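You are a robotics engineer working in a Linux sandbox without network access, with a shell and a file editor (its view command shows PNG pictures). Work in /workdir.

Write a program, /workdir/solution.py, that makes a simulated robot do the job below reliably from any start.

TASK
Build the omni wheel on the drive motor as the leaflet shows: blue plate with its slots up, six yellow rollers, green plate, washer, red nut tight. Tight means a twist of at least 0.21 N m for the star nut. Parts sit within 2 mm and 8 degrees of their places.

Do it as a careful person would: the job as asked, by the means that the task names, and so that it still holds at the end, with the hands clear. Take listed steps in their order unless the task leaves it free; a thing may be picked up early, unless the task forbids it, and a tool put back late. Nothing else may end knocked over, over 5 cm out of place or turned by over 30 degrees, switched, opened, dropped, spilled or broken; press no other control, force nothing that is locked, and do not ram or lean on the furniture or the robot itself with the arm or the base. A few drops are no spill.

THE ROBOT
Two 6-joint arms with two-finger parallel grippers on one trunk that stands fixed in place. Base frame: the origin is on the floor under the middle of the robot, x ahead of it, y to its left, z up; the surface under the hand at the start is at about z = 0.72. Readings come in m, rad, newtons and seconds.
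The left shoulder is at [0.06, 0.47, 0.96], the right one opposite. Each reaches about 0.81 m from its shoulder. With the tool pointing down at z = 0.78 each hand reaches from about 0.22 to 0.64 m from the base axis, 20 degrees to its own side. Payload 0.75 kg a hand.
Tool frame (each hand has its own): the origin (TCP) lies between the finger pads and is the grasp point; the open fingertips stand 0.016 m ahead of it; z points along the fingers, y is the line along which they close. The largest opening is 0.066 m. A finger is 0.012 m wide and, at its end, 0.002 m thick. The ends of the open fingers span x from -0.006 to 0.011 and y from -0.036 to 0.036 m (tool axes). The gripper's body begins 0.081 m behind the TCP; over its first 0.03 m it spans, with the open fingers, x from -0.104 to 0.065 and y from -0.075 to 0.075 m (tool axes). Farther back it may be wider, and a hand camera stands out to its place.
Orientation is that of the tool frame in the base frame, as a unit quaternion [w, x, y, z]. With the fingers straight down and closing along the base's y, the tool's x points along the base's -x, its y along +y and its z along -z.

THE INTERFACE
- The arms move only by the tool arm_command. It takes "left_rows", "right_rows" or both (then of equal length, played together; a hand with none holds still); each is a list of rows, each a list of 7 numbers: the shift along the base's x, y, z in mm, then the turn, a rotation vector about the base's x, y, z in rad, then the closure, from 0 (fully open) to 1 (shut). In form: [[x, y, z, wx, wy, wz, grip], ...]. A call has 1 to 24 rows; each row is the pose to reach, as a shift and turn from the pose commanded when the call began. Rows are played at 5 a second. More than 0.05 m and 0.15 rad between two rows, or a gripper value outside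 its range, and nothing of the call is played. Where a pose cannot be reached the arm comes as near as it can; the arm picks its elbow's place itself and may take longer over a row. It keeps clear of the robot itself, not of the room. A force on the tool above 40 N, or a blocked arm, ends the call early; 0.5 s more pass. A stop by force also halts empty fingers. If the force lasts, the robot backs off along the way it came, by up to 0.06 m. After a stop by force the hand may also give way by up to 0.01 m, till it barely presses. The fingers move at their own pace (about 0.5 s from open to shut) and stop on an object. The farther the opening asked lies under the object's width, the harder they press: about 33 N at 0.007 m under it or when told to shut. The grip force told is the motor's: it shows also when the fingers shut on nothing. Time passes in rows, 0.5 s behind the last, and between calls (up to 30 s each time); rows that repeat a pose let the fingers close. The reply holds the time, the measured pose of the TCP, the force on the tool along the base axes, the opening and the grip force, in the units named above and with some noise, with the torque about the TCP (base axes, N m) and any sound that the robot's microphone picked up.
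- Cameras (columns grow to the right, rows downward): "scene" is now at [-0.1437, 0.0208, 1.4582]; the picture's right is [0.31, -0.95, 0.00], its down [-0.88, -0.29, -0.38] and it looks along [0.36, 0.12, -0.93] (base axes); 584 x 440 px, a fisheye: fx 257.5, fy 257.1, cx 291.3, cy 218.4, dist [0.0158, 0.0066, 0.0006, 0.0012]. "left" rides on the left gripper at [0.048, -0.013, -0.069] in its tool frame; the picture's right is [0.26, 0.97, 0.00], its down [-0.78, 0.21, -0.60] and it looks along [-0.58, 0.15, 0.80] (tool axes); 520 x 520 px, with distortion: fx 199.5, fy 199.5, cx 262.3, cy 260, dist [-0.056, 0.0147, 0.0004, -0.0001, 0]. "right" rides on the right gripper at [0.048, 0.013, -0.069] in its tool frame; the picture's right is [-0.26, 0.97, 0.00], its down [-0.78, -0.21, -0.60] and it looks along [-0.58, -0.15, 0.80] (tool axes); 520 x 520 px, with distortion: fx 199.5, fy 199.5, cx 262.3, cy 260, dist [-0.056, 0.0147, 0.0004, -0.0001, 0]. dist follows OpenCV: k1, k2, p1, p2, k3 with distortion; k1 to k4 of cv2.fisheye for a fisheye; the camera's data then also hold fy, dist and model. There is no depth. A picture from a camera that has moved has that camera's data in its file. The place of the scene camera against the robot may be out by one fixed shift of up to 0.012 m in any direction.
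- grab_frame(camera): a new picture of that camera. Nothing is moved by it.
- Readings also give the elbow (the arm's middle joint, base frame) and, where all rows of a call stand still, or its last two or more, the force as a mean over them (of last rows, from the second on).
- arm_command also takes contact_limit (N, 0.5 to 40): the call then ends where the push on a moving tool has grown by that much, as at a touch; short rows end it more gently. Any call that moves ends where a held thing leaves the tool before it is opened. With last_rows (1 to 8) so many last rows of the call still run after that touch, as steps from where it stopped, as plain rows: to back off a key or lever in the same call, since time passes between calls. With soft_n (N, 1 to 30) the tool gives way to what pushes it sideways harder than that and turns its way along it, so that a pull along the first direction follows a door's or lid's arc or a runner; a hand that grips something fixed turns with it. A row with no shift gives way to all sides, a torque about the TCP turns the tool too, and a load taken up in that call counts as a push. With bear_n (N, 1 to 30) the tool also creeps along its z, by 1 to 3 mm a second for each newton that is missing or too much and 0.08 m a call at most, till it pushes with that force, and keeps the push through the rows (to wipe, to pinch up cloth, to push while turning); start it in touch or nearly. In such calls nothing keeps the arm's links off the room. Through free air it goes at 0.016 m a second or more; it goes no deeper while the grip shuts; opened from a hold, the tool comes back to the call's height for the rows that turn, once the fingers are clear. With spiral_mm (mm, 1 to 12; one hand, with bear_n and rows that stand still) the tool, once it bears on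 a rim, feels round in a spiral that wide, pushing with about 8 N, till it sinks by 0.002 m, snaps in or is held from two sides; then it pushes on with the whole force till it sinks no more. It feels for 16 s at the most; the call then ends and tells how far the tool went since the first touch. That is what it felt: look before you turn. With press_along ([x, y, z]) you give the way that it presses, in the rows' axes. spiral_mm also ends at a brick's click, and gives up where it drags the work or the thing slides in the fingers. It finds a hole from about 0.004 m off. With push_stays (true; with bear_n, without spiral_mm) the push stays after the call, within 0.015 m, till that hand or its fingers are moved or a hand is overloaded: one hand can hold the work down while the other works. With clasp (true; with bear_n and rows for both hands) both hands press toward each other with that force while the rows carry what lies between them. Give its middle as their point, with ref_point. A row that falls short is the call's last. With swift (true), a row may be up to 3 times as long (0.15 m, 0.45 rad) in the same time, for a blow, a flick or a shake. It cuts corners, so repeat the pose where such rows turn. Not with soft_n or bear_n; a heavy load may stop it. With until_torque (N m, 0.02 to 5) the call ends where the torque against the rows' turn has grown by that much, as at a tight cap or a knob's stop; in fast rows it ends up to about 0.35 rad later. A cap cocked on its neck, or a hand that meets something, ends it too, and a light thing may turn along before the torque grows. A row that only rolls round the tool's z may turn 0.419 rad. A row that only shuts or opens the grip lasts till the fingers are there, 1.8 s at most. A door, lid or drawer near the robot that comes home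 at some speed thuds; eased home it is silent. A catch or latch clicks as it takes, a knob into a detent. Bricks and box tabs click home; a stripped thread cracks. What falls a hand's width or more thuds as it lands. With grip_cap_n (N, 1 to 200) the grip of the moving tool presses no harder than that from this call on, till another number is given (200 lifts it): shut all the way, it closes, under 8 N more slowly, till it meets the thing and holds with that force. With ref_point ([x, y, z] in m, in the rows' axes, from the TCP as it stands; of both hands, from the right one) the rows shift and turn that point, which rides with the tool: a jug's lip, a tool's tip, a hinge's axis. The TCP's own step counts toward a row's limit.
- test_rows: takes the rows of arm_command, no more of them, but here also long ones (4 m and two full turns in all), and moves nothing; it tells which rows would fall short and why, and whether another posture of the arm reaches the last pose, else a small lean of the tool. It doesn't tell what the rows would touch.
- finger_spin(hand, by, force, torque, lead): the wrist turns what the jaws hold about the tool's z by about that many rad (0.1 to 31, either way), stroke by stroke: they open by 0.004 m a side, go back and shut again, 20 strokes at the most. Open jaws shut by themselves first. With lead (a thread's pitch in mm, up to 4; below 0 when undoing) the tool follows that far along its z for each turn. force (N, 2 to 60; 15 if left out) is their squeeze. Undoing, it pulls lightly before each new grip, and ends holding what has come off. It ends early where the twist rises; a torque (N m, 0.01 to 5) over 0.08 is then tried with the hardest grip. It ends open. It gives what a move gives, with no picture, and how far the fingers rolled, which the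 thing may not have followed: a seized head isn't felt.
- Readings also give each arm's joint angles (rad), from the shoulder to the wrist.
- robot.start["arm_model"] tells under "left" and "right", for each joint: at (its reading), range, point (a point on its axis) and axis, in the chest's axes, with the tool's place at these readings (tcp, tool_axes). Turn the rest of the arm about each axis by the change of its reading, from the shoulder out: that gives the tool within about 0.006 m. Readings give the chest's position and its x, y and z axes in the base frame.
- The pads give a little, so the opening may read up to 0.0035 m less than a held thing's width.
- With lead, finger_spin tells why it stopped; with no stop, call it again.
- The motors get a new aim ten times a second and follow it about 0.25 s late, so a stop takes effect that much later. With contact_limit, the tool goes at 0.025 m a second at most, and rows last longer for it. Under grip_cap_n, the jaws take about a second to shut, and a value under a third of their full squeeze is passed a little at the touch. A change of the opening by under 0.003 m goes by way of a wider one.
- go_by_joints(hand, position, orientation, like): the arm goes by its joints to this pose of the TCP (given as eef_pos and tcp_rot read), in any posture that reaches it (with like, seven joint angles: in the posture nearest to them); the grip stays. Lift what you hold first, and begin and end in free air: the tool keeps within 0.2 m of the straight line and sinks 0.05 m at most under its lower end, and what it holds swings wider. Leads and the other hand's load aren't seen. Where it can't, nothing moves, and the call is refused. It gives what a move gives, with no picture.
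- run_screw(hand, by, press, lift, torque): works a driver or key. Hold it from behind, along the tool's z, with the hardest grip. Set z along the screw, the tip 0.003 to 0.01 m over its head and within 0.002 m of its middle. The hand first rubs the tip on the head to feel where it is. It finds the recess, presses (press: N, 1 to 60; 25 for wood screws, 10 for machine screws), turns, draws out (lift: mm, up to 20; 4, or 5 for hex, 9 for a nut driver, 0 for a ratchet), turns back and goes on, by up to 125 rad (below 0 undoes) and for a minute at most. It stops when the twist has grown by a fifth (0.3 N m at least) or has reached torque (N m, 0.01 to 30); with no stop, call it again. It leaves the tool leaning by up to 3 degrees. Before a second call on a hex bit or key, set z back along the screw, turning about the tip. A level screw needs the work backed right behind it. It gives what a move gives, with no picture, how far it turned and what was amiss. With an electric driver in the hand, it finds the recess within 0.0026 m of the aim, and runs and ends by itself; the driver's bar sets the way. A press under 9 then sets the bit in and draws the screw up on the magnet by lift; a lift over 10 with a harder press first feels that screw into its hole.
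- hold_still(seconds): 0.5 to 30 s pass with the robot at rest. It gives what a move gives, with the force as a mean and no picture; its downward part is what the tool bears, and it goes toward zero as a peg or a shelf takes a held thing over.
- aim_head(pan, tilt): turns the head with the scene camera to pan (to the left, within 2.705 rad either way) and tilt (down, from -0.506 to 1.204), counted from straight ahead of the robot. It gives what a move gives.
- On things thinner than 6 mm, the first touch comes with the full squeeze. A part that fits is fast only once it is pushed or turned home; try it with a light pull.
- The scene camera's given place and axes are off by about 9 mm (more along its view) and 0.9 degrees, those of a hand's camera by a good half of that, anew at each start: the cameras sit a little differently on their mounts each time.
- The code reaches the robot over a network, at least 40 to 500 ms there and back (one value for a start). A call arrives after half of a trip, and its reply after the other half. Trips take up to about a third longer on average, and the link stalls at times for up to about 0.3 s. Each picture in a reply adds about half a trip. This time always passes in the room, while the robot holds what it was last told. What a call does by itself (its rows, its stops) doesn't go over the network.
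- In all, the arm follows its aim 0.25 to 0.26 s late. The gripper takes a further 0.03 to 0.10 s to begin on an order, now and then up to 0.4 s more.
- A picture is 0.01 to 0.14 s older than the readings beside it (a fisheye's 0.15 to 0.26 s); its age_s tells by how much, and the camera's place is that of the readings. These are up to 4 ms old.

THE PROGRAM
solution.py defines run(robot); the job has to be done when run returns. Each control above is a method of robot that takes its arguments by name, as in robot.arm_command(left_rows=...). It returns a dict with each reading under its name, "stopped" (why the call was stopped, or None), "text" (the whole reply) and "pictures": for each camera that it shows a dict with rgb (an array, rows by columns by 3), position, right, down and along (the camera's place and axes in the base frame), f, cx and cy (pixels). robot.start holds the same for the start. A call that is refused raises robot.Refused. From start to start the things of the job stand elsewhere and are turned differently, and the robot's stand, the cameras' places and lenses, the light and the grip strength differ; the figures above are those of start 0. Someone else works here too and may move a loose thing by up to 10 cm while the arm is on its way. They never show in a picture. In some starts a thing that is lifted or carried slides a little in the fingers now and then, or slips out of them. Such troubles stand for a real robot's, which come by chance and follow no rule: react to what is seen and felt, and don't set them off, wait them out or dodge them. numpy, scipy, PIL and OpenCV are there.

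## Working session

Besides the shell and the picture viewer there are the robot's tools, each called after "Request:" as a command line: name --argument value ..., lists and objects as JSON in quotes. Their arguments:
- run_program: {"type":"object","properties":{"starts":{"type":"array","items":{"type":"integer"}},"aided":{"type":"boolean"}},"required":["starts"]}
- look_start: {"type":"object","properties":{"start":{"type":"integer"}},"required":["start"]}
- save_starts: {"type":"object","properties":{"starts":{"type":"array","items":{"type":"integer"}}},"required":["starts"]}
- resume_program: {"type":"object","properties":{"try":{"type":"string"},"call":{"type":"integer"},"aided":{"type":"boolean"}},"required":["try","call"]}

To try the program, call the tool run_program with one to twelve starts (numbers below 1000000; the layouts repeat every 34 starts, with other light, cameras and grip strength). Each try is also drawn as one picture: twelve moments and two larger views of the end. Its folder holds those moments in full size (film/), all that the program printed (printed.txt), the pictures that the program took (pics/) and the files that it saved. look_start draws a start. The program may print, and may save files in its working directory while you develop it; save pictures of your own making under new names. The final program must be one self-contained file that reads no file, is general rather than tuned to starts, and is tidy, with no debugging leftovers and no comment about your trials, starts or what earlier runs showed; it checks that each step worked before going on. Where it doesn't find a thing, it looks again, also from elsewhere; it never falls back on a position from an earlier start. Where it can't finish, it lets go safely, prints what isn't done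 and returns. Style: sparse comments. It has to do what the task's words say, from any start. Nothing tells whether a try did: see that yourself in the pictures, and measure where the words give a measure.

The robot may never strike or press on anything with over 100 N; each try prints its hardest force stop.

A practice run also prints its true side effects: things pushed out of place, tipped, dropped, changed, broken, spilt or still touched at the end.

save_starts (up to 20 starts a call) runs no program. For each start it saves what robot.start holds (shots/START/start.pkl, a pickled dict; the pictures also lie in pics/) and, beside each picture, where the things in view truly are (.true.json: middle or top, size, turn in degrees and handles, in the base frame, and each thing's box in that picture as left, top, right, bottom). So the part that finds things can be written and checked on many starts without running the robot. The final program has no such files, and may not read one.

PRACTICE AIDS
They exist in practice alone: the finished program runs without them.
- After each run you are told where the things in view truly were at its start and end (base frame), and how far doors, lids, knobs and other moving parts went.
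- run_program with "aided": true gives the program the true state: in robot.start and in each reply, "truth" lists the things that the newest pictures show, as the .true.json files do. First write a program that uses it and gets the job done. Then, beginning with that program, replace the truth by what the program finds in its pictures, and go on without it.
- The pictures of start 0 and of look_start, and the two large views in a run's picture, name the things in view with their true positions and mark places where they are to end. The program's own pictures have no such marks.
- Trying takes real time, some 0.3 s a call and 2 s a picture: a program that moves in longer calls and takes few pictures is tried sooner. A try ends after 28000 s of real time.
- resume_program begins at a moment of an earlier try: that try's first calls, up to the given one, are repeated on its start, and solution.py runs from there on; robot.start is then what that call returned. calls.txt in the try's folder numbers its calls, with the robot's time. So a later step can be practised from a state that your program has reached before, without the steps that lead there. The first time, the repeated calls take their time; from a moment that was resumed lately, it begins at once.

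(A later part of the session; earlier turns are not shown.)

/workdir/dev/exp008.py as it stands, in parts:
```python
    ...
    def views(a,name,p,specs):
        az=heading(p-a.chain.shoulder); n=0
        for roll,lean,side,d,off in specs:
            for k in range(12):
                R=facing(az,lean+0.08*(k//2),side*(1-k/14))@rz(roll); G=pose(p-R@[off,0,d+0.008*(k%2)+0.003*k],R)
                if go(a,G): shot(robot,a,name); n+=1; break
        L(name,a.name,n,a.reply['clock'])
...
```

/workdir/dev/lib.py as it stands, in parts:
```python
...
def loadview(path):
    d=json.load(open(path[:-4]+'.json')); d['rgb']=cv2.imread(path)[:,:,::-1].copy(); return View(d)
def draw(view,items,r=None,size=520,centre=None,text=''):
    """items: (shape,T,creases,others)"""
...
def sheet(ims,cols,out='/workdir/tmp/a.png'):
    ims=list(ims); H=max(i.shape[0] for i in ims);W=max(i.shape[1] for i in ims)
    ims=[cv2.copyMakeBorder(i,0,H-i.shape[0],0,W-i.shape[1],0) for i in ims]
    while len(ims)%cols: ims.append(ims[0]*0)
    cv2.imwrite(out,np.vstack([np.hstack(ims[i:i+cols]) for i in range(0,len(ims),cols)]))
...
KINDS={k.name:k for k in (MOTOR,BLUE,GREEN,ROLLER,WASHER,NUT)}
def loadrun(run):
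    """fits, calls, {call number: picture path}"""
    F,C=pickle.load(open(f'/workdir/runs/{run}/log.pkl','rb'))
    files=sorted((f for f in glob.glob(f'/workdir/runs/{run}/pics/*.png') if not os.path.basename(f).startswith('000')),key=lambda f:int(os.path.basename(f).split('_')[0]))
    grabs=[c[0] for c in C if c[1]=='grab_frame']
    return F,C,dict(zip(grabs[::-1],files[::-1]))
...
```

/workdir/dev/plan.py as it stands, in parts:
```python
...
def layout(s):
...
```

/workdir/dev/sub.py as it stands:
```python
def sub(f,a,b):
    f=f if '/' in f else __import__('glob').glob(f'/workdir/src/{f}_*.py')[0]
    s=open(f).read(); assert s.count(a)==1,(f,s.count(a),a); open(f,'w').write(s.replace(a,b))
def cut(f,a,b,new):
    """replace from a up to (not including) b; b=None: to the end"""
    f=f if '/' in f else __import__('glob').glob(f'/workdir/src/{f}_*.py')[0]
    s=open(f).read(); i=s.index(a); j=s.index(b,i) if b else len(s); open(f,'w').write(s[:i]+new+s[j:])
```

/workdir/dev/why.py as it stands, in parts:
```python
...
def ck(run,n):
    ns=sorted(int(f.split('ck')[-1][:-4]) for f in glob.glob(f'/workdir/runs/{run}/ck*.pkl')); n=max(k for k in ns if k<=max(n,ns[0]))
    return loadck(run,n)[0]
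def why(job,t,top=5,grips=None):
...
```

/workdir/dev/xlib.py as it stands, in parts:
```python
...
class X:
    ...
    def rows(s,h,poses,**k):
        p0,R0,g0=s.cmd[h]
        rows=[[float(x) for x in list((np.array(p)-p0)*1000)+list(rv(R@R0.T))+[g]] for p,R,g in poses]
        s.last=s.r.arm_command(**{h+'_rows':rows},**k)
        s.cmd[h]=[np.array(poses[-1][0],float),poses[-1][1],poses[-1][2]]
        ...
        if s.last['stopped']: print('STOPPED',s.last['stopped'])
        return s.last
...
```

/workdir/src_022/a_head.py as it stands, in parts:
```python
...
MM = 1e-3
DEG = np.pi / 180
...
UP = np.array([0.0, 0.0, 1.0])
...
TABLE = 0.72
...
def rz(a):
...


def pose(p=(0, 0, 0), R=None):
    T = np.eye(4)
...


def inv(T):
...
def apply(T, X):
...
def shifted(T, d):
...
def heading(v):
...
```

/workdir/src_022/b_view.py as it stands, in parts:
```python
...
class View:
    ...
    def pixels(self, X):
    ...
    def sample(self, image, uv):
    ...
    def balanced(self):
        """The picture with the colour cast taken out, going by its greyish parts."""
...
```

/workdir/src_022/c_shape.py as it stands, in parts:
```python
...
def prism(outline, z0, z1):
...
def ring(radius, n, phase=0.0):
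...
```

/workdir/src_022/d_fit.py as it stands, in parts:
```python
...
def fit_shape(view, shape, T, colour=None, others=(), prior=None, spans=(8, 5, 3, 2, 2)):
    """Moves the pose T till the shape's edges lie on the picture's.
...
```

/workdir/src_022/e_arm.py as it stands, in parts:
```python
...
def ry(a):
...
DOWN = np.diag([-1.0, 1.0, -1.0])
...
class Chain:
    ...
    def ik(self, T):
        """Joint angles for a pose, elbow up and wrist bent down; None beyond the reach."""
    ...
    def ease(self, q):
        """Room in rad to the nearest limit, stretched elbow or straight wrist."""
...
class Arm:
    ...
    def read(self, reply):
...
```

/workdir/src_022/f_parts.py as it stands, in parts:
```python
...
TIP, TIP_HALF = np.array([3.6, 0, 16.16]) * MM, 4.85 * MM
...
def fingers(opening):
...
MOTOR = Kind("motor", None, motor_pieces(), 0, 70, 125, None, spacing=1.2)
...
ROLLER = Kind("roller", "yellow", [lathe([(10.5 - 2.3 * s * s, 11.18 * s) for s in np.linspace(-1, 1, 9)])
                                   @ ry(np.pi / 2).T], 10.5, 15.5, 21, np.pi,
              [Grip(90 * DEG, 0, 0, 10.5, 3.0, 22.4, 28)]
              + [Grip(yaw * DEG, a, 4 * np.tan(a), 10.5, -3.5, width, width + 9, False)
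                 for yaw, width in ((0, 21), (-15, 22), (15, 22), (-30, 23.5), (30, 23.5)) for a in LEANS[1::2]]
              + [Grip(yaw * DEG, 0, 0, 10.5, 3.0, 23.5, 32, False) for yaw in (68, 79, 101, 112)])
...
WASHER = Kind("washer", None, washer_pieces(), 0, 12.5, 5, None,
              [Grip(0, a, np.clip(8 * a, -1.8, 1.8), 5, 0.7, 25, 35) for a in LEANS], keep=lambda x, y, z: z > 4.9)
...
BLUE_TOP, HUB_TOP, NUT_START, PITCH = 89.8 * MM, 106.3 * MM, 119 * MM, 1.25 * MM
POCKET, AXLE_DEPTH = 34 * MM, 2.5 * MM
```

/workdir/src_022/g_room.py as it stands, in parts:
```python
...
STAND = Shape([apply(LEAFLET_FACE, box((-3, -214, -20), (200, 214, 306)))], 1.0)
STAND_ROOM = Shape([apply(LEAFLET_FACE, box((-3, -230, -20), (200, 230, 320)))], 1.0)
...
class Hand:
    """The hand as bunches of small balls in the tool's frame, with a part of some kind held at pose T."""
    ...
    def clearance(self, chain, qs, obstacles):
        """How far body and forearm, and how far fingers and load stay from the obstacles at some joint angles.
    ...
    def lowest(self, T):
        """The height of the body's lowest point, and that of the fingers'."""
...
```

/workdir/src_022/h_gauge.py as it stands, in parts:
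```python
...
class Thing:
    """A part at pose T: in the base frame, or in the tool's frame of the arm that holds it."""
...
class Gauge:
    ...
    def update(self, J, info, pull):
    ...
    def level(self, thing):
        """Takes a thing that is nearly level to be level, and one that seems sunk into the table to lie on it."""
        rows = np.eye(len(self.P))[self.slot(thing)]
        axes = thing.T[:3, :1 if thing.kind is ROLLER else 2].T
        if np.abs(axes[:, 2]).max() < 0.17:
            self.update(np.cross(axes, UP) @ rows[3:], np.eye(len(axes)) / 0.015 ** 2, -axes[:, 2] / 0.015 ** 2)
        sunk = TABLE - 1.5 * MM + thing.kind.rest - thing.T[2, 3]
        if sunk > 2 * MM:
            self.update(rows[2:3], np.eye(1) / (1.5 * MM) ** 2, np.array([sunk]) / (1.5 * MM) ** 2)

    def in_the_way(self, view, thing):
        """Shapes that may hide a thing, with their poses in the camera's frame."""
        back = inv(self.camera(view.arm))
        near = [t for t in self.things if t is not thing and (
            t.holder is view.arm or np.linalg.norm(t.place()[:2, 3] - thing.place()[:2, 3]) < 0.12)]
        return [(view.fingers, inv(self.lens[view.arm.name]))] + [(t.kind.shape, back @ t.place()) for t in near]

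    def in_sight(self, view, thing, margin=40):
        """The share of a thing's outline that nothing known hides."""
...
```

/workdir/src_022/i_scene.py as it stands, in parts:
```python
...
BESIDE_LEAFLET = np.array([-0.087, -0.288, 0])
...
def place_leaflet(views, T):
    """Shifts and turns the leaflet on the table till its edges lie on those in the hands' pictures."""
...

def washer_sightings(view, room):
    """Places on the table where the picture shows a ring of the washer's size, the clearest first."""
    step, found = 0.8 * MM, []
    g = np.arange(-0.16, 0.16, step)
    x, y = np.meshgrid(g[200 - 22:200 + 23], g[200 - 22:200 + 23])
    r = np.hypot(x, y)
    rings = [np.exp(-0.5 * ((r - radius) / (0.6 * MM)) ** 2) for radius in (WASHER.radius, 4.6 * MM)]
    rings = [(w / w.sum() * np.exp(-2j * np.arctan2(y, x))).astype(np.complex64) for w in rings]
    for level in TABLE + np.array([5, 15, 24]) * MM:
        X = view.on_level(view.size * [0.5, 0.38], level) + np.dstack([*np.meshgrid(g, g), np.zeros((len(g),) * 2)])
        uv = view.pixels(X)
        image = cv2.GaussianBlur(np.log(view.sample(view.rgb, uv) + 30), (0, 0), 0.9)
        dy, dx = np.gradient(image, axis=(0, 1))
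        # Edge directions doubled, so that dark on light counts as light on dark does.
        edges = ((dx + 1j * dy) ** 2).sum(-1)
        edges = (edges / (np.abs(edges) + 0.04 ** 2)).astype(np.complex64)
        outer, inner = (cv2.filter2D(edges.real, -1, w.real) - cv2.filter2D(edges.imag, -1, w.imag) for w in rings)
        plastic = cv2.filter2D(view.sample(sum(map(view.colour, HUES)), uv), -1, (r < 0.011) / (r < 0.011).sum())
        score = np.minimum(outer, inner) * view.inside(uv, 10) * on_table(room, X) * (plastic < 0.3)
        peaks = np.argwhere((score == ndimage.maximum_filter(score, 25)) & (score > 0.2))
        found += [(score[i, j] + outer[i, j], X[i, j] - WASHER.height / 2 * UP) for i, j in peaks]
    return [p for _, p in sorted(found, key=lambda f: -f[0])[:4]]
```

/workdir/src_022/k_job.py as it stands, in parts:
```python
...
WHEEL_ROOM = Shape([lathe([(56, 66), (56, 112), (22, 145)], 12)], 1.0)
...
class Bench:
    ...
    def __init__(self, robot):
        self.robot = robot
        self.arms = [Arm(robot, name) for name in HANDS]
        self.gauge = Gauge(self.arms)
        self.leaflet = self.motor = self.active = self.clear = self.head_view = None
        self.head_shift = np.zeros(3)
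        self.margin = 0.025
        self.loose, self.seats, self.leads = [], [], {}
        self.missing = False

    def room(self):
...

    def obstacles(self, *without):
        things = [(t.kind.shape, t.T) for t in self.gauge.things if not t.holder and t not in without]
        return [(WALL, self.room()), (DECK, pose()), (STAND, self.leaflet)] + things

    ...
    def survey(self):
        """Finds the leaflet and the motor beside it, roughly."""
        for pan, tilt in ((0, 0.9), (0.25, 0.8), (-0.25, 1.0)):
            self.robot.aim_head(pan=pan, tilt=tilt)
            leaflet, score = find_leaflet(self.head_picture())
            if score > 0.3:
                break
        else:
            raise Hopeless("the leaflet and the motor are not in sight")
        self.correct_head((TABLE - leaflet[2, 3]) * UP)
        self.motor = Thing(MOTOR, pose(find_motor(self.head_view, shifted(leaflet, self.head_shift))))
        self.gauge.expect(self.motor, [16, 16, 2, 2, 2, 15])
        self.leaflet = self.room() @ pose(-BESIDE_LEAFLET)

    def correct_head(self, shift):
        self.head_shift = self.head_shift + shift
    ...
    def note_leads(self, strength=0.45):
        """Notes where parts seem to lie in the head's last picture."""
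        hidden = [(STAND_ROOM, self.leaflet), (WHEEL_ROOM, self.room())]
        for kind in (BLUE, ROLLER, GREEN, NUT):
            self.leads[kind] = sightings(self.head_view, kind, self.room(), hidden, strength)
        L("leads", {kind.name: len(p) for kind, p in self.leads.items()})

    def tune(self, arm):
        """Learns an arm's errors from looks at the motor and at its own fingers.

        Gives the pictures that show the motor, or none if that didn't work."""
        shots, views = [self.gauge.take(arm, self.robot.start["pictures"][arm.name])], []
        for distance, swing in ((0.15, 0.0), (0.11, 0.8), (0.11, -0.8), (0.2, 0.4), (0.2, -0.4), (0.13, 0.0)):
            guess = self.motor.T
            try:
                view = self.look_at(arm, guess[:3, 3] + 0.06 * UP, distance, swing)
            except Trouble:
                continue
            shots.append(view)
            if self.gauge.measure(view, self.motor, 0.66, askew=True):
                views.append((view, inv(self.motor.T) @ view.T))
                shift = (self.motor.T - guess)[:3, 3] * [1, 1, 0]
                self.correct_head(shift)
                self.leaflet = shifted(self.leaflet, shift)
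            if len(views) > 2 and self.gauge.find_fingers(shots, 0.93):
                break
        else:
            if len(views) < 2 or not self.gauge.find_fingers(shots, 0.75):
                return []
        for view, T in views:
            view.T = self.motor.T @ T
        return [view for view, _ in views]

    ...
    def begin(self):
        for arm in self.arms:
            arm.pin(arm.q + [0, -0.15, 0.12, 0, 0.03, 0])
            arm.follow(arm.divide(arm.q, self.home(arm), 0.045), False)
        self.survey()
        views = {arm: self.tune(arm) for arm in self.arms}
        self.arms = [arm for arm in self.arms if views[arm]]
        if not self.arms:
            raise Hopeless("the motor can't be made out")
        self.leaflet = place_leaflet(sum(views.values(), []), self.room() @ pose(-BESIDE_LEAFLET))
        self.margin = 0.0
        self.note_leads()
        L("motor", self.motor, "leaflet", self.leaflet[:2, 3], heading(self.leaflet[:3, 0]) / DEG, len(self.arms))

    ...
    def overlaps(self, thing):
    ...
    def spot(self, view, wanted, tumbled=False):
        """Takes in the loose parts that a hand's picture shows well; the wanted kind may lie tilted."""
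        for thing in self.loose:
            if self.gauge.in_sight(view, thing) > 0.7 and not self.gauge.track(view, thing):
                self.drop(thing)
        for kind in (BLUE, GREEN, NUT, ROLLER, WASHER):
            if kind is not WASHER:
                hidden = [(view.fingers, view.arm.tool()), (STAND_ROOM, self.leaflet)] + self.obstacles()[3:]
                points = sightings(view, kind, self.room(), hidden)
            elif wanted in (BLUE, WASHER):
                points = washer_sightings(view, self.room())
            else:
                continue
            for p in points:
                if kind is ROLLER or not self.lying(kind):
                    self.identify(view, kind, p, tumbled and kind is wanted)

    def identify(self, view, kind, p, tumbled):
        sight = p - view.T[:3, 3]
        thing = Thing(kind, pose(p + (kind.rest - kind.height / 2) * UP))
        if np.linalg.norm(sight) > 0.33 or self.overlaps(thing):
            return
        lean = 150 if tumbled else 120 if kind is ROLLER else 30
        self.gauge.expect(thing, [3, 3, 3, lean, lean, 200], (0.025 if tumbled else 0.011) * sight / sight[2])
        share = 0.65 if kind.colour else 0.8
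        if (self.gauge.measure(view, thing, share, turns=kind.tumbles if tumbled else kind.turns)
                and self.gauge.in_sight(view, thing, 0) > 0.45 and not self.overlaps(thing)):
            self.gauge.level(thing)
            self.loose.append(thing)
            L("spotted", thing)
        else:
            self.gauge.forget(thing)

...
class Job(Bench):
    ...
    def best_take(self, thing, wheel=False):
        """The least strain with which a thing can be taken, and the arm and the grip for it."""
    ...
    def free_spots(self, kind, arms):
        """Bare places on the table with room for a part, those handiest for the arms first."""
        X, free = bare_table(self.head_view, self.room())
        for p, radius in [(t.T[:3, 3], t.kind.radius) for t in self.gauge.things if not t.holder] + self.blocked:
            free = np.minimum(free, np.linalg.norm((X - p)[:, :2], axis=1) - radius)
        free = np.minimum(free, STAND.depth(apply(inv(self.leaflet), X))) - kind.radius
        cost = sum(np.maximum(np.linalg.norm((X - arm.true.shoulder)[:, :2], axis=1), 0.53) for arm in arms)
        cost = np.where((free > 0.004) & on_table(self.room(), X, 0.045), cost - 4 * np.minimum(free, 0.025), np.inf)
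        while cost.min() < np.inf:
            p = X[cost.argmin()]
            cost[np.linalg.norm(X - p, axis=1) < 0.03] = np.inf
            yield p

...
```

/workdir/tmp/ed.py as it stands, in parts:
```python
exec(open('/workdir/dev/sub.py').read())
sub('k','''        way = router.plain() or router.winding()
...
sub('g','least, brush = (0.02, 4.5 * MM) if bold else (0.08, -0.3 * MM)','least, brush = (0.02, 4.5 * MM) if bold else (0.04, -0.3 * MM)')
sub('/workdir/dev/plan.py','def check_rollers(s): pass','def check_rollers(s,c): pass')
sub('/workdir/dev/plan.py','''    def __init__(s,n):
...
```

View /workdir/tmp/a.png

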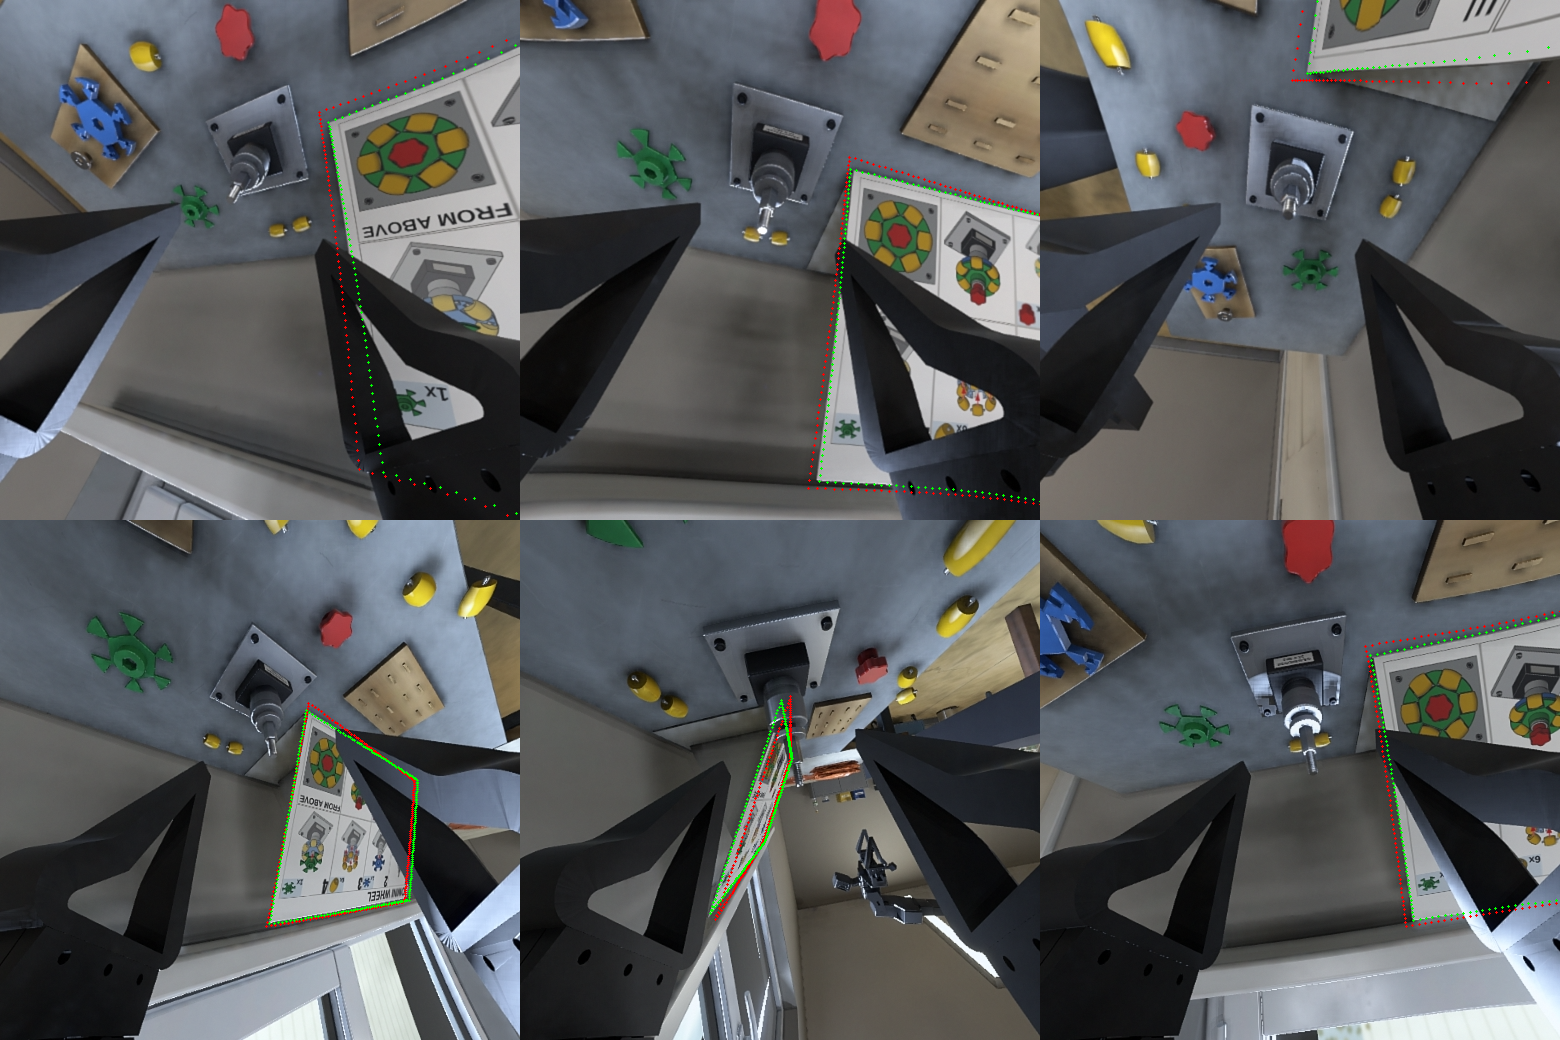

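```bash
cd /workdir && cat dev/sub.py; cat > tmp/e.py <<'E'
exec(open('dev/sub.py').read())
sub('k','''        self.leaflet = self.motor = self.active = self.clear = self.head_view = None
''','''        self.motor = self.active = self.clear = self.head_view = None
        self.beside = pose(-BESIDE_LEAFLET)
''')
sub('k','''    def obstacles(self, *without):''','''    def leaflet(self):
        return self.room() @ self.beside

    def obstacles(self, *without):''')
sub('k','(STAND, self.leaflet)','(STAND, self.leaflet())')
sub('k','''        self.leaflet = self.room() @ pose(-BESIDE_LEAFLET)

''','''
''')
sub('k','hidden = [(STAND_ROOM, self.leaflet), (WHEEL_ROOM','hidden = [(STAND_ROOM, self.leaflet()), (WHEEL_ROOM')
sub('k','(STAND_ROOM, self.leaflet)] +','(STAND_ROOM, self.leaflet())] +')
sub('k','inv(self.leaflet), X','inv(self.leaflet()), X')
sub('k','''        Gives the pictures that show the motor, or none if that didn't work."""''','''        Gives the pictures that show the motor, posed in the motor's frame, or none if that didn't work."""''')
sub('k','''                views.append((view, inv(self.motor.T) @ view.T))
                shift = (self.motor.T - guess)[:3, 3] * [1, 1, 0]
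                self.correct_head(shift)
                self.leaflet = shifted(self.leaflet, shift)
''','''                views.append((view, inv(self.motor.T) @ view.T))
                self.correct_head((self.motor.T - guess)[:3, 3] * [1, 1, 0])
''')
sub('k','''            view.T = self.motor.T @ T
''','''            view.T = T
''')
sub('k','''        self.leaflet = place_leaflet(sum(views.values(), []), self.room() @ pose(-BESIDE_LEAFLET))
''','''        self.beside = place_leaflet(sum(views.values(), []), self.beside)
''')
sub('k','''self.leaflet[:2, 3], heading(self.leaflet[:3, 0]) / DEG''','''self.leaflet()[:2, 3], heading(self.leaflet()[:3, 0]) / DEG''')
# washer
sub('k','''                and self.gauge.in_sight(view, thing, 0) > 0.45 and not self.overlaps(thing)):''','''                and self.gauge.in_sight(view, thing, 0) > 0.45 and not self.overlaps(thing)
                and not (kind is WASHER and is_wooden(view, thing.T))):''')
sub('i','''def washer_sightings(''','''def is_wooden(view, T):
    """Whether a ring like the washer at pose T has the colour of the wooden holder around it."""
    def warmth(radius, z):
        c = view.sample(view.balanced(), view.pixels(apply(T, prism(ring(radius, 24), z, z) * MM)))
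        return (c[:, 0] - c[:, 2]) / (c.max(1) + 12)

    return np.median(warmth(8.6, 5)) > max(0.18, np.percentile(warmth(19, 0), 70) - 0.03)


def washer_sightings(''')
sub('h','''        """Takes a thing that is nearly level to be level, and one that seems sunk into the table to lie on it."""''','''        """Takes a thing that is nearly level to be level, and to lie on the table or pedestal if it seems about to."""''')
sub('h','''        if sunk > 2 * MM:
''','''        perched = thing.kind is WASHER and abs(sunk + PEDESTAL + 9 * MM) < 12 * MM
        if sunk > 2 * MM or perched:
            sunk += perched * (PEDESTAL + 1 * MM)
''')
sub('f','''POCKET, AXLE_DEPTH = 34 * MM, 2.5 * MM
''','''POCKET, AXLE_DEPTH = 34 * MM, 2.5 * MM
# The height of the washer's place on its holder.
PEDESTAL = 18.5 * MM
''')
E
python3 tmp/e.py; grep -n "def prism" -A6 src/c_shape.py; grep -n "def ring" -A4 src/*.py; grep -n "leaflet" dev/plan.py dev/why.py dev/fake.py
```

```text
def sub(f,a,b):
    f=f if '/' in f else __import__('glob').glob(f'/workdir/src/{f}_*.py')[0]
    s=open(f).read(); assert s.count(a)==1,(f,s.count(a),a); open(f,'w').write(s.replace(a,b))
def cut(f,a,b,new):
    """replace from a up to (not including) b; b=None: to the end"""
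    f=f if '/' in f else __import__('glob').glob(f'/workdir/src/{f}_*.py')[0]
    s=open(f).read(); i=s.index(a); j=s.index(b,i) if b else len(s); open(f,'w').write(s[:i]+new+s[j:])
51:def prism(outline, z0, z1):
52-    outline = np.asarray(outline, float)
53-    return np.vstack([np.c_[outline, np.full(len(outline), z)] for z in (z0, z1)]) * MM
54-
55-
56-def box(low, high):
57-    return prism([(x, y) for x in (low[0], high[0]) for y in (low[1], high[1])], low[2], high[2])
src/c_shape.py:60:def ring(radius, n, phase=0.0):
src/c_shape.py-61-    a = phase + 2 * np.pi * np.arange(n) / n
src/c_shape.py-62-    return radius * np.c_[np.cos(a), np.sin(a)]
src/c_shape.py-63-
src/c_shape.py-64-
dev/plan.py:10:    h=T['roller holder'][0]['centre']; l=T.get('wheel leaflet',[dict(centre=[h[0]+.186,h[1]+.105],yaw=-90)])[0]
dev/plan.py:25:        s.T,M,s.leaflet=layout(n); s.motor=Thing(MOTOR,M); s.gauge.expect(s.motor,[1]*6)
```

```bash
cd /workdir && cat > tmp/e.py <<'E'
exec(open('dev/sub.py').read())
sub('i','prism(ring(radius, 24), z, z) * MM)))','prism(ring(radius, 24), z, z))))')
cut('h','        sunk = TABLE - 1.5 * MM','    def in_the_way','''        height = thing.T[2, 3] - thing.kind.rest - TABLE
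        perched = thing.kind is WASHER and -4.5 * MM < height - PEDESTAL < 20 * MM
        if perched or height < -3.5 * MM:
            miss = (PEDESTAL - 0.5 * MM if perched else -1.5 * MM) - height
            self.update(rows[2:3], np.eye(1) / (1.5 * MM) ** 2, np.array([miss]) / (1.5 * MM) ** 2)

''')
sub('/workdir/dev/plan.py',"s.T,M,s.leaflet=layout(n); s.motor=Thing(MOTOR,M);","s.T,M,le=layout(n); s.motor=Thing(MOTOR,M); s.beside=inv(s.room())@le;")
E
python3 tmp/e.py; cat dev/plan.py; cat > tmp/opt.py <<'E'
exec(open('/workdir/dev/why.py').read().split("if sys.argv")[0])
def old(run,n,true=None):
    job=ck(run,n); job.beside=true if true is not None else inv(job.room())@job.__dict__['leaflet']; job.__dict__.pop('leaflet',None); return job
def free(job,t,deep=0.0,seed=0):
    obs=job.obstacles(t); names=['wall','deck','stand']+[x.kind.name for x in job.gauge.things if not x.holder and x is not t]
    hand=Hand(0.030); rng=np.random.default_rng(seed); c=t.T[:3,3]
    def P(a,x):
        R=rz(x[0])@ry(-x[1])@rz(x[2])@DOWN
        return pose(c-R@(TIP+[np.clip(x[3],-1,1)*0.004,0,-deep]),R)
    for a in job.arms:
        def score(x,verbose=False):
            T=P(a,x); q=a.true.ik(T); e=a.chain.ease(q)
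            if e<-0.15: return -1+e
            q2=a.true.ik(shifted(T,0.02*UP)); 
            if q2 is None: return -1
            w,f,_=hand.clearance(a.true,[q,q2],obs); b,tp=hand.lowest(T)
            if verbose:
                cl=sorted((cc.min(),nm,part) for nm,o in zip(names,obs) for cc,part in zip(hand.clearance(a.true,[q,q2],[o])[:2],('body','finger')))
                ax=abs(T[:3,1]@t.T[:3,0])
                print('   ',a.name,f"lean {x[1]/DEG:.0f} dir {(x[0]-heading(c-a.true.shoulder))/DEG:.0f} close-vs-axis {np.arccos(ax)/DEG:.0f} ease {e:.3f}",' '.join(f'{p}-{n} {cc*1e3:.1f}' for cc,n,p in cl[:3]),f'tips {(tp-TABLE)*1e3:.1f}',q.round(2))
            return min(w.min(),f.min()+0.002,e*0.1,tp-TABLE+0.004)
        X=np.c_[heading(c-a.true.shoulder)+rng.uniform(-1.5,1.5,1500),rng.uniform(0,1.1,1500),rng.uniform(-3.2,3.2,1500),rng.uniform(-1,1,1500)]
        S=np.array([score(x) for x in X]); res=[]
        for i in np.argsort(-S)[:6]:
            x,s=X[i],S[i]
            for k in range(400):
                y=x+rng.normal(size=4)*[1,0.5,1,4]*0.15*0.992**k; u=score(y)
                if u>s: x,s=y,u
            res.append((s,x))
        for s,x in sorted(res,key=lambda r:-r[0])[:3]:
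            if s>-0.5: print(round(s*1e3,1),end=''); score(x,True)
if __name__=='__main__':
  job=old('022_start23',30,pose([0.081,0.297,0],rz(3*DEG)))
  for p in ((0.555,0.089),(0.56,0.048)):
    t=min(job.loose,key=lambda t:np.linalg.norm(t.T[:2,3]-p)); print(t.T[:3,3],job.best_take(t)[0])
    free(job,t,0.001)
  job=old('022_start1',30)
  t=min(job.loose,key=lambda t:np.linalg.norm(t.T[:2,3]-(0.555,0.02))); print(t.T[:3,3],t.T[:3,0],job.motor.T[:3,3],job.best_take(t)[0]); free(job,t,0.001)
  job.beside=pose([0.088,0.293,0],rz(-3*DEG)); t.T=pose(job.motor.T[:3,3]+[0.061,0.009,0.013],rz(5*DEG)@ry(30*DEG)); free(job,t,0.001)
E
time python3 tmp/opt.py
```

```text
"""planner dry run on the true layouts: python3 dev/plan.py 0 1 2 ..."""
exec(open('/workdir/dev/lib.py').read())
import traceback
def layout(s):
    T={}
    for f in glob.glob(f'/workdir/shots/{s}/pics/*.true.json'):
        for k,v in truth(json.load(open(f))).items():
            for t in v:
                if all(np.linalg.norm(np.subtract(t['centre'],u['centre']))>0.005 for u in T.get(k,[])): T.setdefault(k,[]).append(t)
    h=T['roller holder'][0]['centre']; l=T.get('wheel leaflet',[dict(centre=[h[0]+.186,h[1]+.105],yaw=-90)])[0]
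    m=np.round((np.array(l['centre'][:2])-[0.087,0.288]-[0,0.015])/0.05)*0.05+[0,0.015]
    return T,pose([*m,TABLE]),pose([*l['centre'][:2],TABLE],rz((l['yaw']+90)*DEG))
NAMES={'slotted plate':(BLUE,4),'wheel roller':(ROLLER,0),'cover plate':(GREEN,-8),'thick washer':(WASHER,-2.5),'star nut':(NUT,-12)}
class FakeArm(Arm):
    def follow(s,path,free=True,settle=0,**o): s.q=s.sent=path[-1]
    def slide(s,goal,point,lax=0,free=True): s.q=s.angles(shifted(s.tool(),goal-apply(s.tool(),point)))
    def jaws(s,w,**o): s.opening=w or s.want
    def rest(s): pass
class FakeJob(Job):
    def __init__(s,n):
        seed,n=divmod(n,100)
        class R: Refused=ZeroDivisionError
        R.start=pickle.load(open(f'/workdir/shots/{n}/start.pkl','rb')); Job.__init__(s,R)
        for a in s.arms: a.__class__=FakeArm; a.q=s.home(a)
        s.T,M,le=layout(n); s.motor=Thing(MOTOR,M); s.beside=inv(s.room())@le; s.gauge.expect(s.motor,[1]*6)
        s.gauge.track=s.gauge.measure=lambda *a,**k:True; s.look_behind=None; s.gauge.in_sight=lambda *a:1; s.gauge.level=lambda *a:1
        for arm in s.arms:
            for d,sw in ((0.15,0.0),(0.11,0.8),(0.11,-0.8)): s.look_at(arm,M[:3,3]+0.06*UP,d,sw)
        s.margin=0; rng=np.random.default_rng(seed); off=rng.normal(size=3)*[.004,.004,.001]*(seed>0)
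        for a in s.arms: a.true.offset=rng.normal(size=6)*Gauge.ERRORS[:6]*(seed>0); a.true.shoulder=a.true.shoulder+off
        for nm,(kind,dz) in NAMES.items():
            for t in s.T.get(nm,[]):
                th=Thing(kind,pose(t['centre']+dz*MM*UP,rz((t['yaw']+rng.normal()*2*(seed>0))*DEG))); s.gauge.expect(th,[1]*6); s.loose.append(th)
        s.first=[(t.T[:3,3],t.kind.radius) for t in s.loose]
        s.head_picture=lambda:None
        while len(s.lying(ROLLER))<6:
            th=Thing(ROLLER,pose(next(s.free_spots(ROLLER,s.arms[:1]))+0.0105*UP,rz(1.0))); s.gauge.expect(th,[1]*6); s.loose.append(th)
    def picture(s,arm): return None
    def check_rollers(s,c): pass
    def tighten(s): s.sweep(s.seats[-1].part); s.tight=True
    def search(s,seats):
        kind=seats[0].kind
        if not s.lying(kind): raise Hopeless('lost')
    def squeeze(s,arm,kind,grip): arm.opening=grip.width
def bare_table(view,room):
    step=4*MM; x,y=np.meshgrid(np.arange(*TABLE_X,step),np.arange(*TABLE_Y,step)); X=apply(room,np.dstack([x,y,0*x])); bare=np.ones(x.shape,bool)
    for nm in ('roller holder','plate holder'):
        t=job.T[nm][0]; P=apply(inv(pose(t['centre'],rz(t['yaw']*DEG))),X); bare&=(np.abs(P[...,:2])>np.array(t['size'][:2])/2+0.004).any(-1)
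    for p,r in job.first: bare&=np.linalg.norm((X-p)[...,:2],axis=-1)>r
    return X.reshape(-1,3),step*ndimage.distance_transform_edt(np.pad(bare,1))[1:-1,1:-1].ravel()
def mmdeg(d): return 0
OUT=[]
def L(*a):
    if a[0]=='plan': OUT.append(f"{a[2].kind.name[0]}{a[1][0].upper()}{a[3]}"+'*'*(a[4]=='aside'))
    if a[0]=='shadow' and a[3]>6: OUT.append(f"<{a[1].kind.name[0]} {a[2]:.0f}/{a[3]:.0f}>")
    if a[0]=='strokes': OUT.append('S%.1f %s %d %.0f %.0f'%a[1:])
    if a[0]=='stopover': OUT.append(f"[{a[1]:.0f},{a[2]}]")
    if a[0]=='choose' and np.min(a[1])>999: OUT.append(str([((t.T[:3,3]-job.motor.T[:3,3])*1e3).round().tolist()+[round(heading(t.T[:3,0])/DEG)] for t in job.loose if (t.T-job.motor.T)[0,3]>0]))
    if a[0]=='trouble' and 'anew' not in str(a[1]) and '!'+str(a[1]) not in OUT[-2:]: OUT.append('!'+str(a[1]))
if __name__=='__main__' and sys.argv[0].endswith('plan.py'):
  for n in map(int,sys.argv[1:]):
    OUT.clear(); t0=time.time(); job=FakeJob.__new__(FakeJob)
    try:
        job.__init__(n)
        job.assemble()
    except Hopeless as e: OUT.append('HOPELESS '+str(e))
    except Exception as e: OUT.append(traceback.format_exc()[-500:])
    print(n,job.motor.T[:2,3],' '.join(OUT),round(time.time()-t0),flush=True)
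[0.5559 0.0899 0.7284] inf
5.3    left lean 25 dir 51 close-vs-axis 60 ease 0.053 body-stand 5.5 body-motor 5.6 finger-roller 7.4 tips 1.3 [-0.81  1.17  0.74  0.55  1.01 -0.07]
5.3    left lean 25 dir 51 close-vs-axis 60 ease 0.055 body-stand 5.3 body-motor 5.6 finger-roller 7.4 tips 1.3 [-0.81  1.17  0.75  0.56  1.01 -0.07]
5.3    left lean 25 dir 51 close-vs-axis 60 ease 0.053 body-stand 5.5 body-motor 5.7 finger-roller 7.4 tips 1.3 [-0.81  1.17  0.74  0.56  1.01 -0.07]
-9.5    right lean 58 dir 1 close-vs-axis 81 ease -0.095 body-motor -9.3 body-green plate -1.2 finger-motor -0.5 tips -7.6 [0.81 1.32 0.72 0.23 0.11 1.81]
-9.6    right lean 59 dir 3 close-vs-axis 84 ease -0.096 body-motor -9.0 finger-motor -0.7 body-green plate 1.2 tips -4.9 [0.81 1.32 0.72 0.73 0.1  1.26]
-9.7    right lean 62 dir 5 close-vs-axis 70 ease -0.097 body-motor -9.6 finger-motor -4.3 body-green plate -3.1 tips -7.0 [ 0.8   1.32  0.75  1.67  0.1  -0.25]
[0.5614 0.0495 0.7279] 16.516573820854166
9.1    left lean 25 dir 7 close-vs-axis 43 ease 0.091 body-stand 9.1 finger-roller 10.3 body-motor 14.6 tips 5.1 [-0.75  1.13  0.82  0.21  0.75  0.15]
9.1    left lean 25 dir 7 close-vs-axis 43 ease 0.092 body-stand 9.1 finger-roller 10.4 body-motor 14.5 tips 5.1 [-0.75  1.13  0.82  0.2   0.75  0.15]
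9.0    left lean 25 dir 8 close-vs-axis 42 ease 0.090 body-stand 9.1 finger-roller 10.1 body-motor 15.4 tips 5.1 [-0.75  1.13  0.81  0.22  0.75  0.13]
1.1    right lean 50 dir 3 close-vs-axis 88 ease 0.011 body-green plate 1.6 finger-motor 8.7 body-motor 14.4 tips -2.8 [0.77 1.21 0.85 0.28 0.21 1.92]
1.1    right lean 50 dir 3 close-vs-axis 59 ease 0.011 body-motor 1.5 body-green plate 5.4 finger-motor 9.4 tips -1.6 [ 0.77  1.21  0.85  0.29  0.21 -0.58]
1.1    right lean 50 dir 4 close-vs-axis 89 ease 0.011 body-green plate 4.0 finger-motor 8.3 body-motor 16.6 tips -2.8 [0.76 1.21 0.85 0.37 0.21 1.81]
[0.5635 0.0326 0.7272] [ 0.9743  0.2167 -0.0614] [0.5013 0.0238 0.7178] inf
-8.6    left lean 55 dir 41 close-vs-axis 88 ease 0.044 finger-motor -9.6 body-motor -8.6 body-stand 9.0 tips -4.5 [-0.94  1.18  0.98  1.25  0.74 -2.28]
-8.7    left lean 42 dir 32 close-vs-axis 76 ease 0.106 finger-motor -10.6 body-motor -8.7 body-stand -4.2 tips -4.6 [-0.88  1.12  0.99  0.87  0.6   0.93]
-8.9    left lean 51 dir 52 close-vs-axis 80 ease -0.086 finger-motor -9.5 body-motor -8.9 body-blue plate 10.6 tips -3.1 [-0.96  1.31  0.66  0.99  0.98 -1.41]
0.9    right lean 37 dir 10 close-vs-axis 76 ease 0.009 finger-motor -1.1 body-motor 1.0 body-blue plate 9.3 tips -3.1 [ 0.74  1.21  0.74  0.22  0.58 -2.43]
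0.4    right lean 42 dir 18 close-vs-axis 89 ease 0.005 body-motor 0.5 finger-motor 1.7 body-blue plate 5.9 tips -3.6 [0.69 1.22 0.77 0.53 0.55 0.18]
-0.6    right lean 51 dir 27 close-vs-axis 44 ease -0.005 finger-motor -2.5 body-blue plate -0.6 body-motor 5.9 tips 1.6 [ 0.65  1.23  0.82  1.01  0.56 -1.1 ]
-1.5    left lean 26 dir 5 close-vs-axis 85 ease 0.107 finger-motor -2.3 body-motor -1.5 body-stand -1.4 tips 1.6 [-0.76  1.11  0.85  0.08  0.71  1.84]
-1.5    left lean 26 dir 5 close-vs-axis 85 ease 0.108 finger-motor -2.3 body-motor -1.5 body-stand -1.5 tips 1.6 [-0.76  1.11  0.85  0.08  0.71  1.84]
-4.9    left lean 21 dir 21 close-vs-axis 67 ease -0.035 finger-motor -5.5 body-motor -4.9 body-stand -3.8 tips 4.1 [-0.78  1.26  0.53  0.17  1.01  1.42]
2.8    right lean 40 dir 16 close-vs-axis 81 ease 0.028 finger-motor 0.8 body-blue plate 6.8 body-motor 8.5 tips -0.4 [ 0.72  1.19  0.79  0.41  0.55 -2.57]
2.6    right lean 52 dir 24 close-vs-axis 57 ease 0.026 finger-motor 0.6 body-blue plate 4.0 body-motor 5.5 tips -1.4 [ 0.65  1.2   0.9   1.09  0.49 -0.47]
2.5    right lean 38 dir 12 close-vs-axis 83 ease 0.025 finger-motor 0.5 body-motor 5.3 body-blue plate 10.6 tips 0.1 [ 0.73  1.2   0.77  0.28  0.57 -2.46]
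real	2m3.955s
user	2m3.750s
sys	0m0.144s
```

```bash
cd /workdir && cat > tmp/s.py <<'E'
exec(open('dev/lib.py').read())
run='022_start1'
F,C,P=loadrun(run); ims=[]
for i,f in enumerate(F):
    p=(f['camera']@f['T'])[:3,3]
    if f['name']=='roller' and np.linalg.norm(p[:2]-(0.562,0.03))<0.02 and f['n']<300 and len(ims)<18:
        v=loadview(P[f['n']]); fg=fingers(f['opening'])
        oth=[(fg,inv(f['lens']))]+[(KINDS[n].shape,inv(f['camera'])@T) for n,T in f['others'] if np.linalg.norm((inv(f['camera'])@T-f['T'])[:3,3])<0.15]
        W=f['camera']@f['T']; res=[]
        for tilt in (0,30,-30):
            T=inv(f['camera'])@pose(W[:3,3],rz(5*DEG)@ry(tilt*DEG)); firm=np.diag([1/0.004**2]*3+[1/0.15**2]*3)
            g=fit_shape(v,ROLLER.shape,T,'yellow',oth,(T,firm),(5,4,3,2,2)); res.append(g); Q=f['camera']@g.T
            print(f'[{g.share:.2f} z {Q[2,3]*1e3:.0f} yaw {heading(Q[:3,0])/DEG:.0f} tilt {np.arcsin(-Q[2,0])/DEG:.0f}]',end=' ')
        print(i,f['n'],round(f['share'],2),np.linalg.norm(f['T'][:3,3]).round(2))
        ims.append(draw(v,[(ROLLER.shape,f['T'],oth),(ROLLER.shape,res[1].T,oth)],size=260,r=22,text=f"#{i} {f['share']:.2f} {res[1].share:.2f}"))
sheet(ims,6)
E
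python3 tmp/s.py; sed -n 125,156p src/d_fit.py
```

```text
[0.74 z 729 yaw -4 tilt 6] [0.90 z 729 yaw 5 tilt 29] [0.48 z 729 yaw 3 tilt -31] 16 21 0.74 0.22
[0.79 z 727 yaw 3 tilt 2] [0.95 z 727 yaw 5 tilt 29] [0.71 z 727 yaw 5 tilt -30] 21 24 0.48 0.24
[0.91 z 721 yaw 7 tilt 3] [0.96 z 722 yaw 7 tilt 27] [0.76 z 723 yaw 7 tilt -28] 22 24 0.9 0.24
[0.00 z 739 yaw 5 tilt 0] [0.00 z 739 yaw 5 tilt 30] [0.00 z 739 yaw 5 tilt -30] 41 60 0.0 0.31
[0.75 z 727 yaw -2 tilt 5] [0.93 z 727 yaw 6 tilt 32] [0.48 z 727 yaw 5 tilt -32] 131 275 0.81 0.24
[0.78 z 728 yaw -4 tilt 6] [0.89 z 728 yaw 5 tilt 29] [0.49 z 729 yaw 7 tilt -33] 140 288 0.82 0.24
        self.T, self.info, self.share, self.count = T, info, share, count


def fit_shape(view, shape, T, colour=None, others=(), prior=None, spans=(8, 5, 3, 2, 2)):
    """Moves the pose T till the shape's edges lie on the picture's.

    prior is (pose, 6x6 information) for shifts and turns about the shape's origin."""
    T0, firm = prior if prior else (T, np.diag([1 / 0.05 ** 2] * 3 + [1 / 0.5 ** 2] * 3))
    for span in spans:
        idx, uv, normal = outline(view, shape, T, others)
        if len(idx) < 12:
            return Fit(T, np.zeros((6, 6)), 0.0, 0.0)
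        offset, sure = colour_edges(view, colour, uv, normal, span) if colour else plain_edges(view, uv, normal, span)
        goal = uv + offset[:, None] * normal
        # Neighbouring pixels tell much the same, so a point counts by the length that it stands for.
        X = apply(T, shape.points[idx])
        ends = view.project(X + shape.lengths[idx, None] * shape.tangents[idx] @ T[:3, :3].T)
        weight = np.minimum(np.linalg.norm(ends - uv, axis=1), 4) / 4
        for _ in range(3):
            X = apply(T, shape.points[idx])
            at = view.project(X)
            slope = np.stack([((view.project(X + 1e-5 * e) - at) * normal).sum(1) for e in np.eye(3)], 1) / 1e-5
            J = np.c_[slope, np.cross(X - T[:3, 3], slope)]
            miss = ((goal - at) * normal).sum(1)
            scale = 0.25 * span
            w = weight * sure / (1 + (miss / scale) ** 2) ** 2 / max(scale, 0.5) ** 2
            info = J.T @ (J * w[:, None])
            T = nudged(T, np.linalg.solve(info + firm, J.T @ (w * miss) + firm @ gap(T, T0)))
    count = (weight * (np.abs(miss) < 1.0) * (sure > 0.3)).sum()
    return Fit(T, info, count / weight.sum(), count)
```

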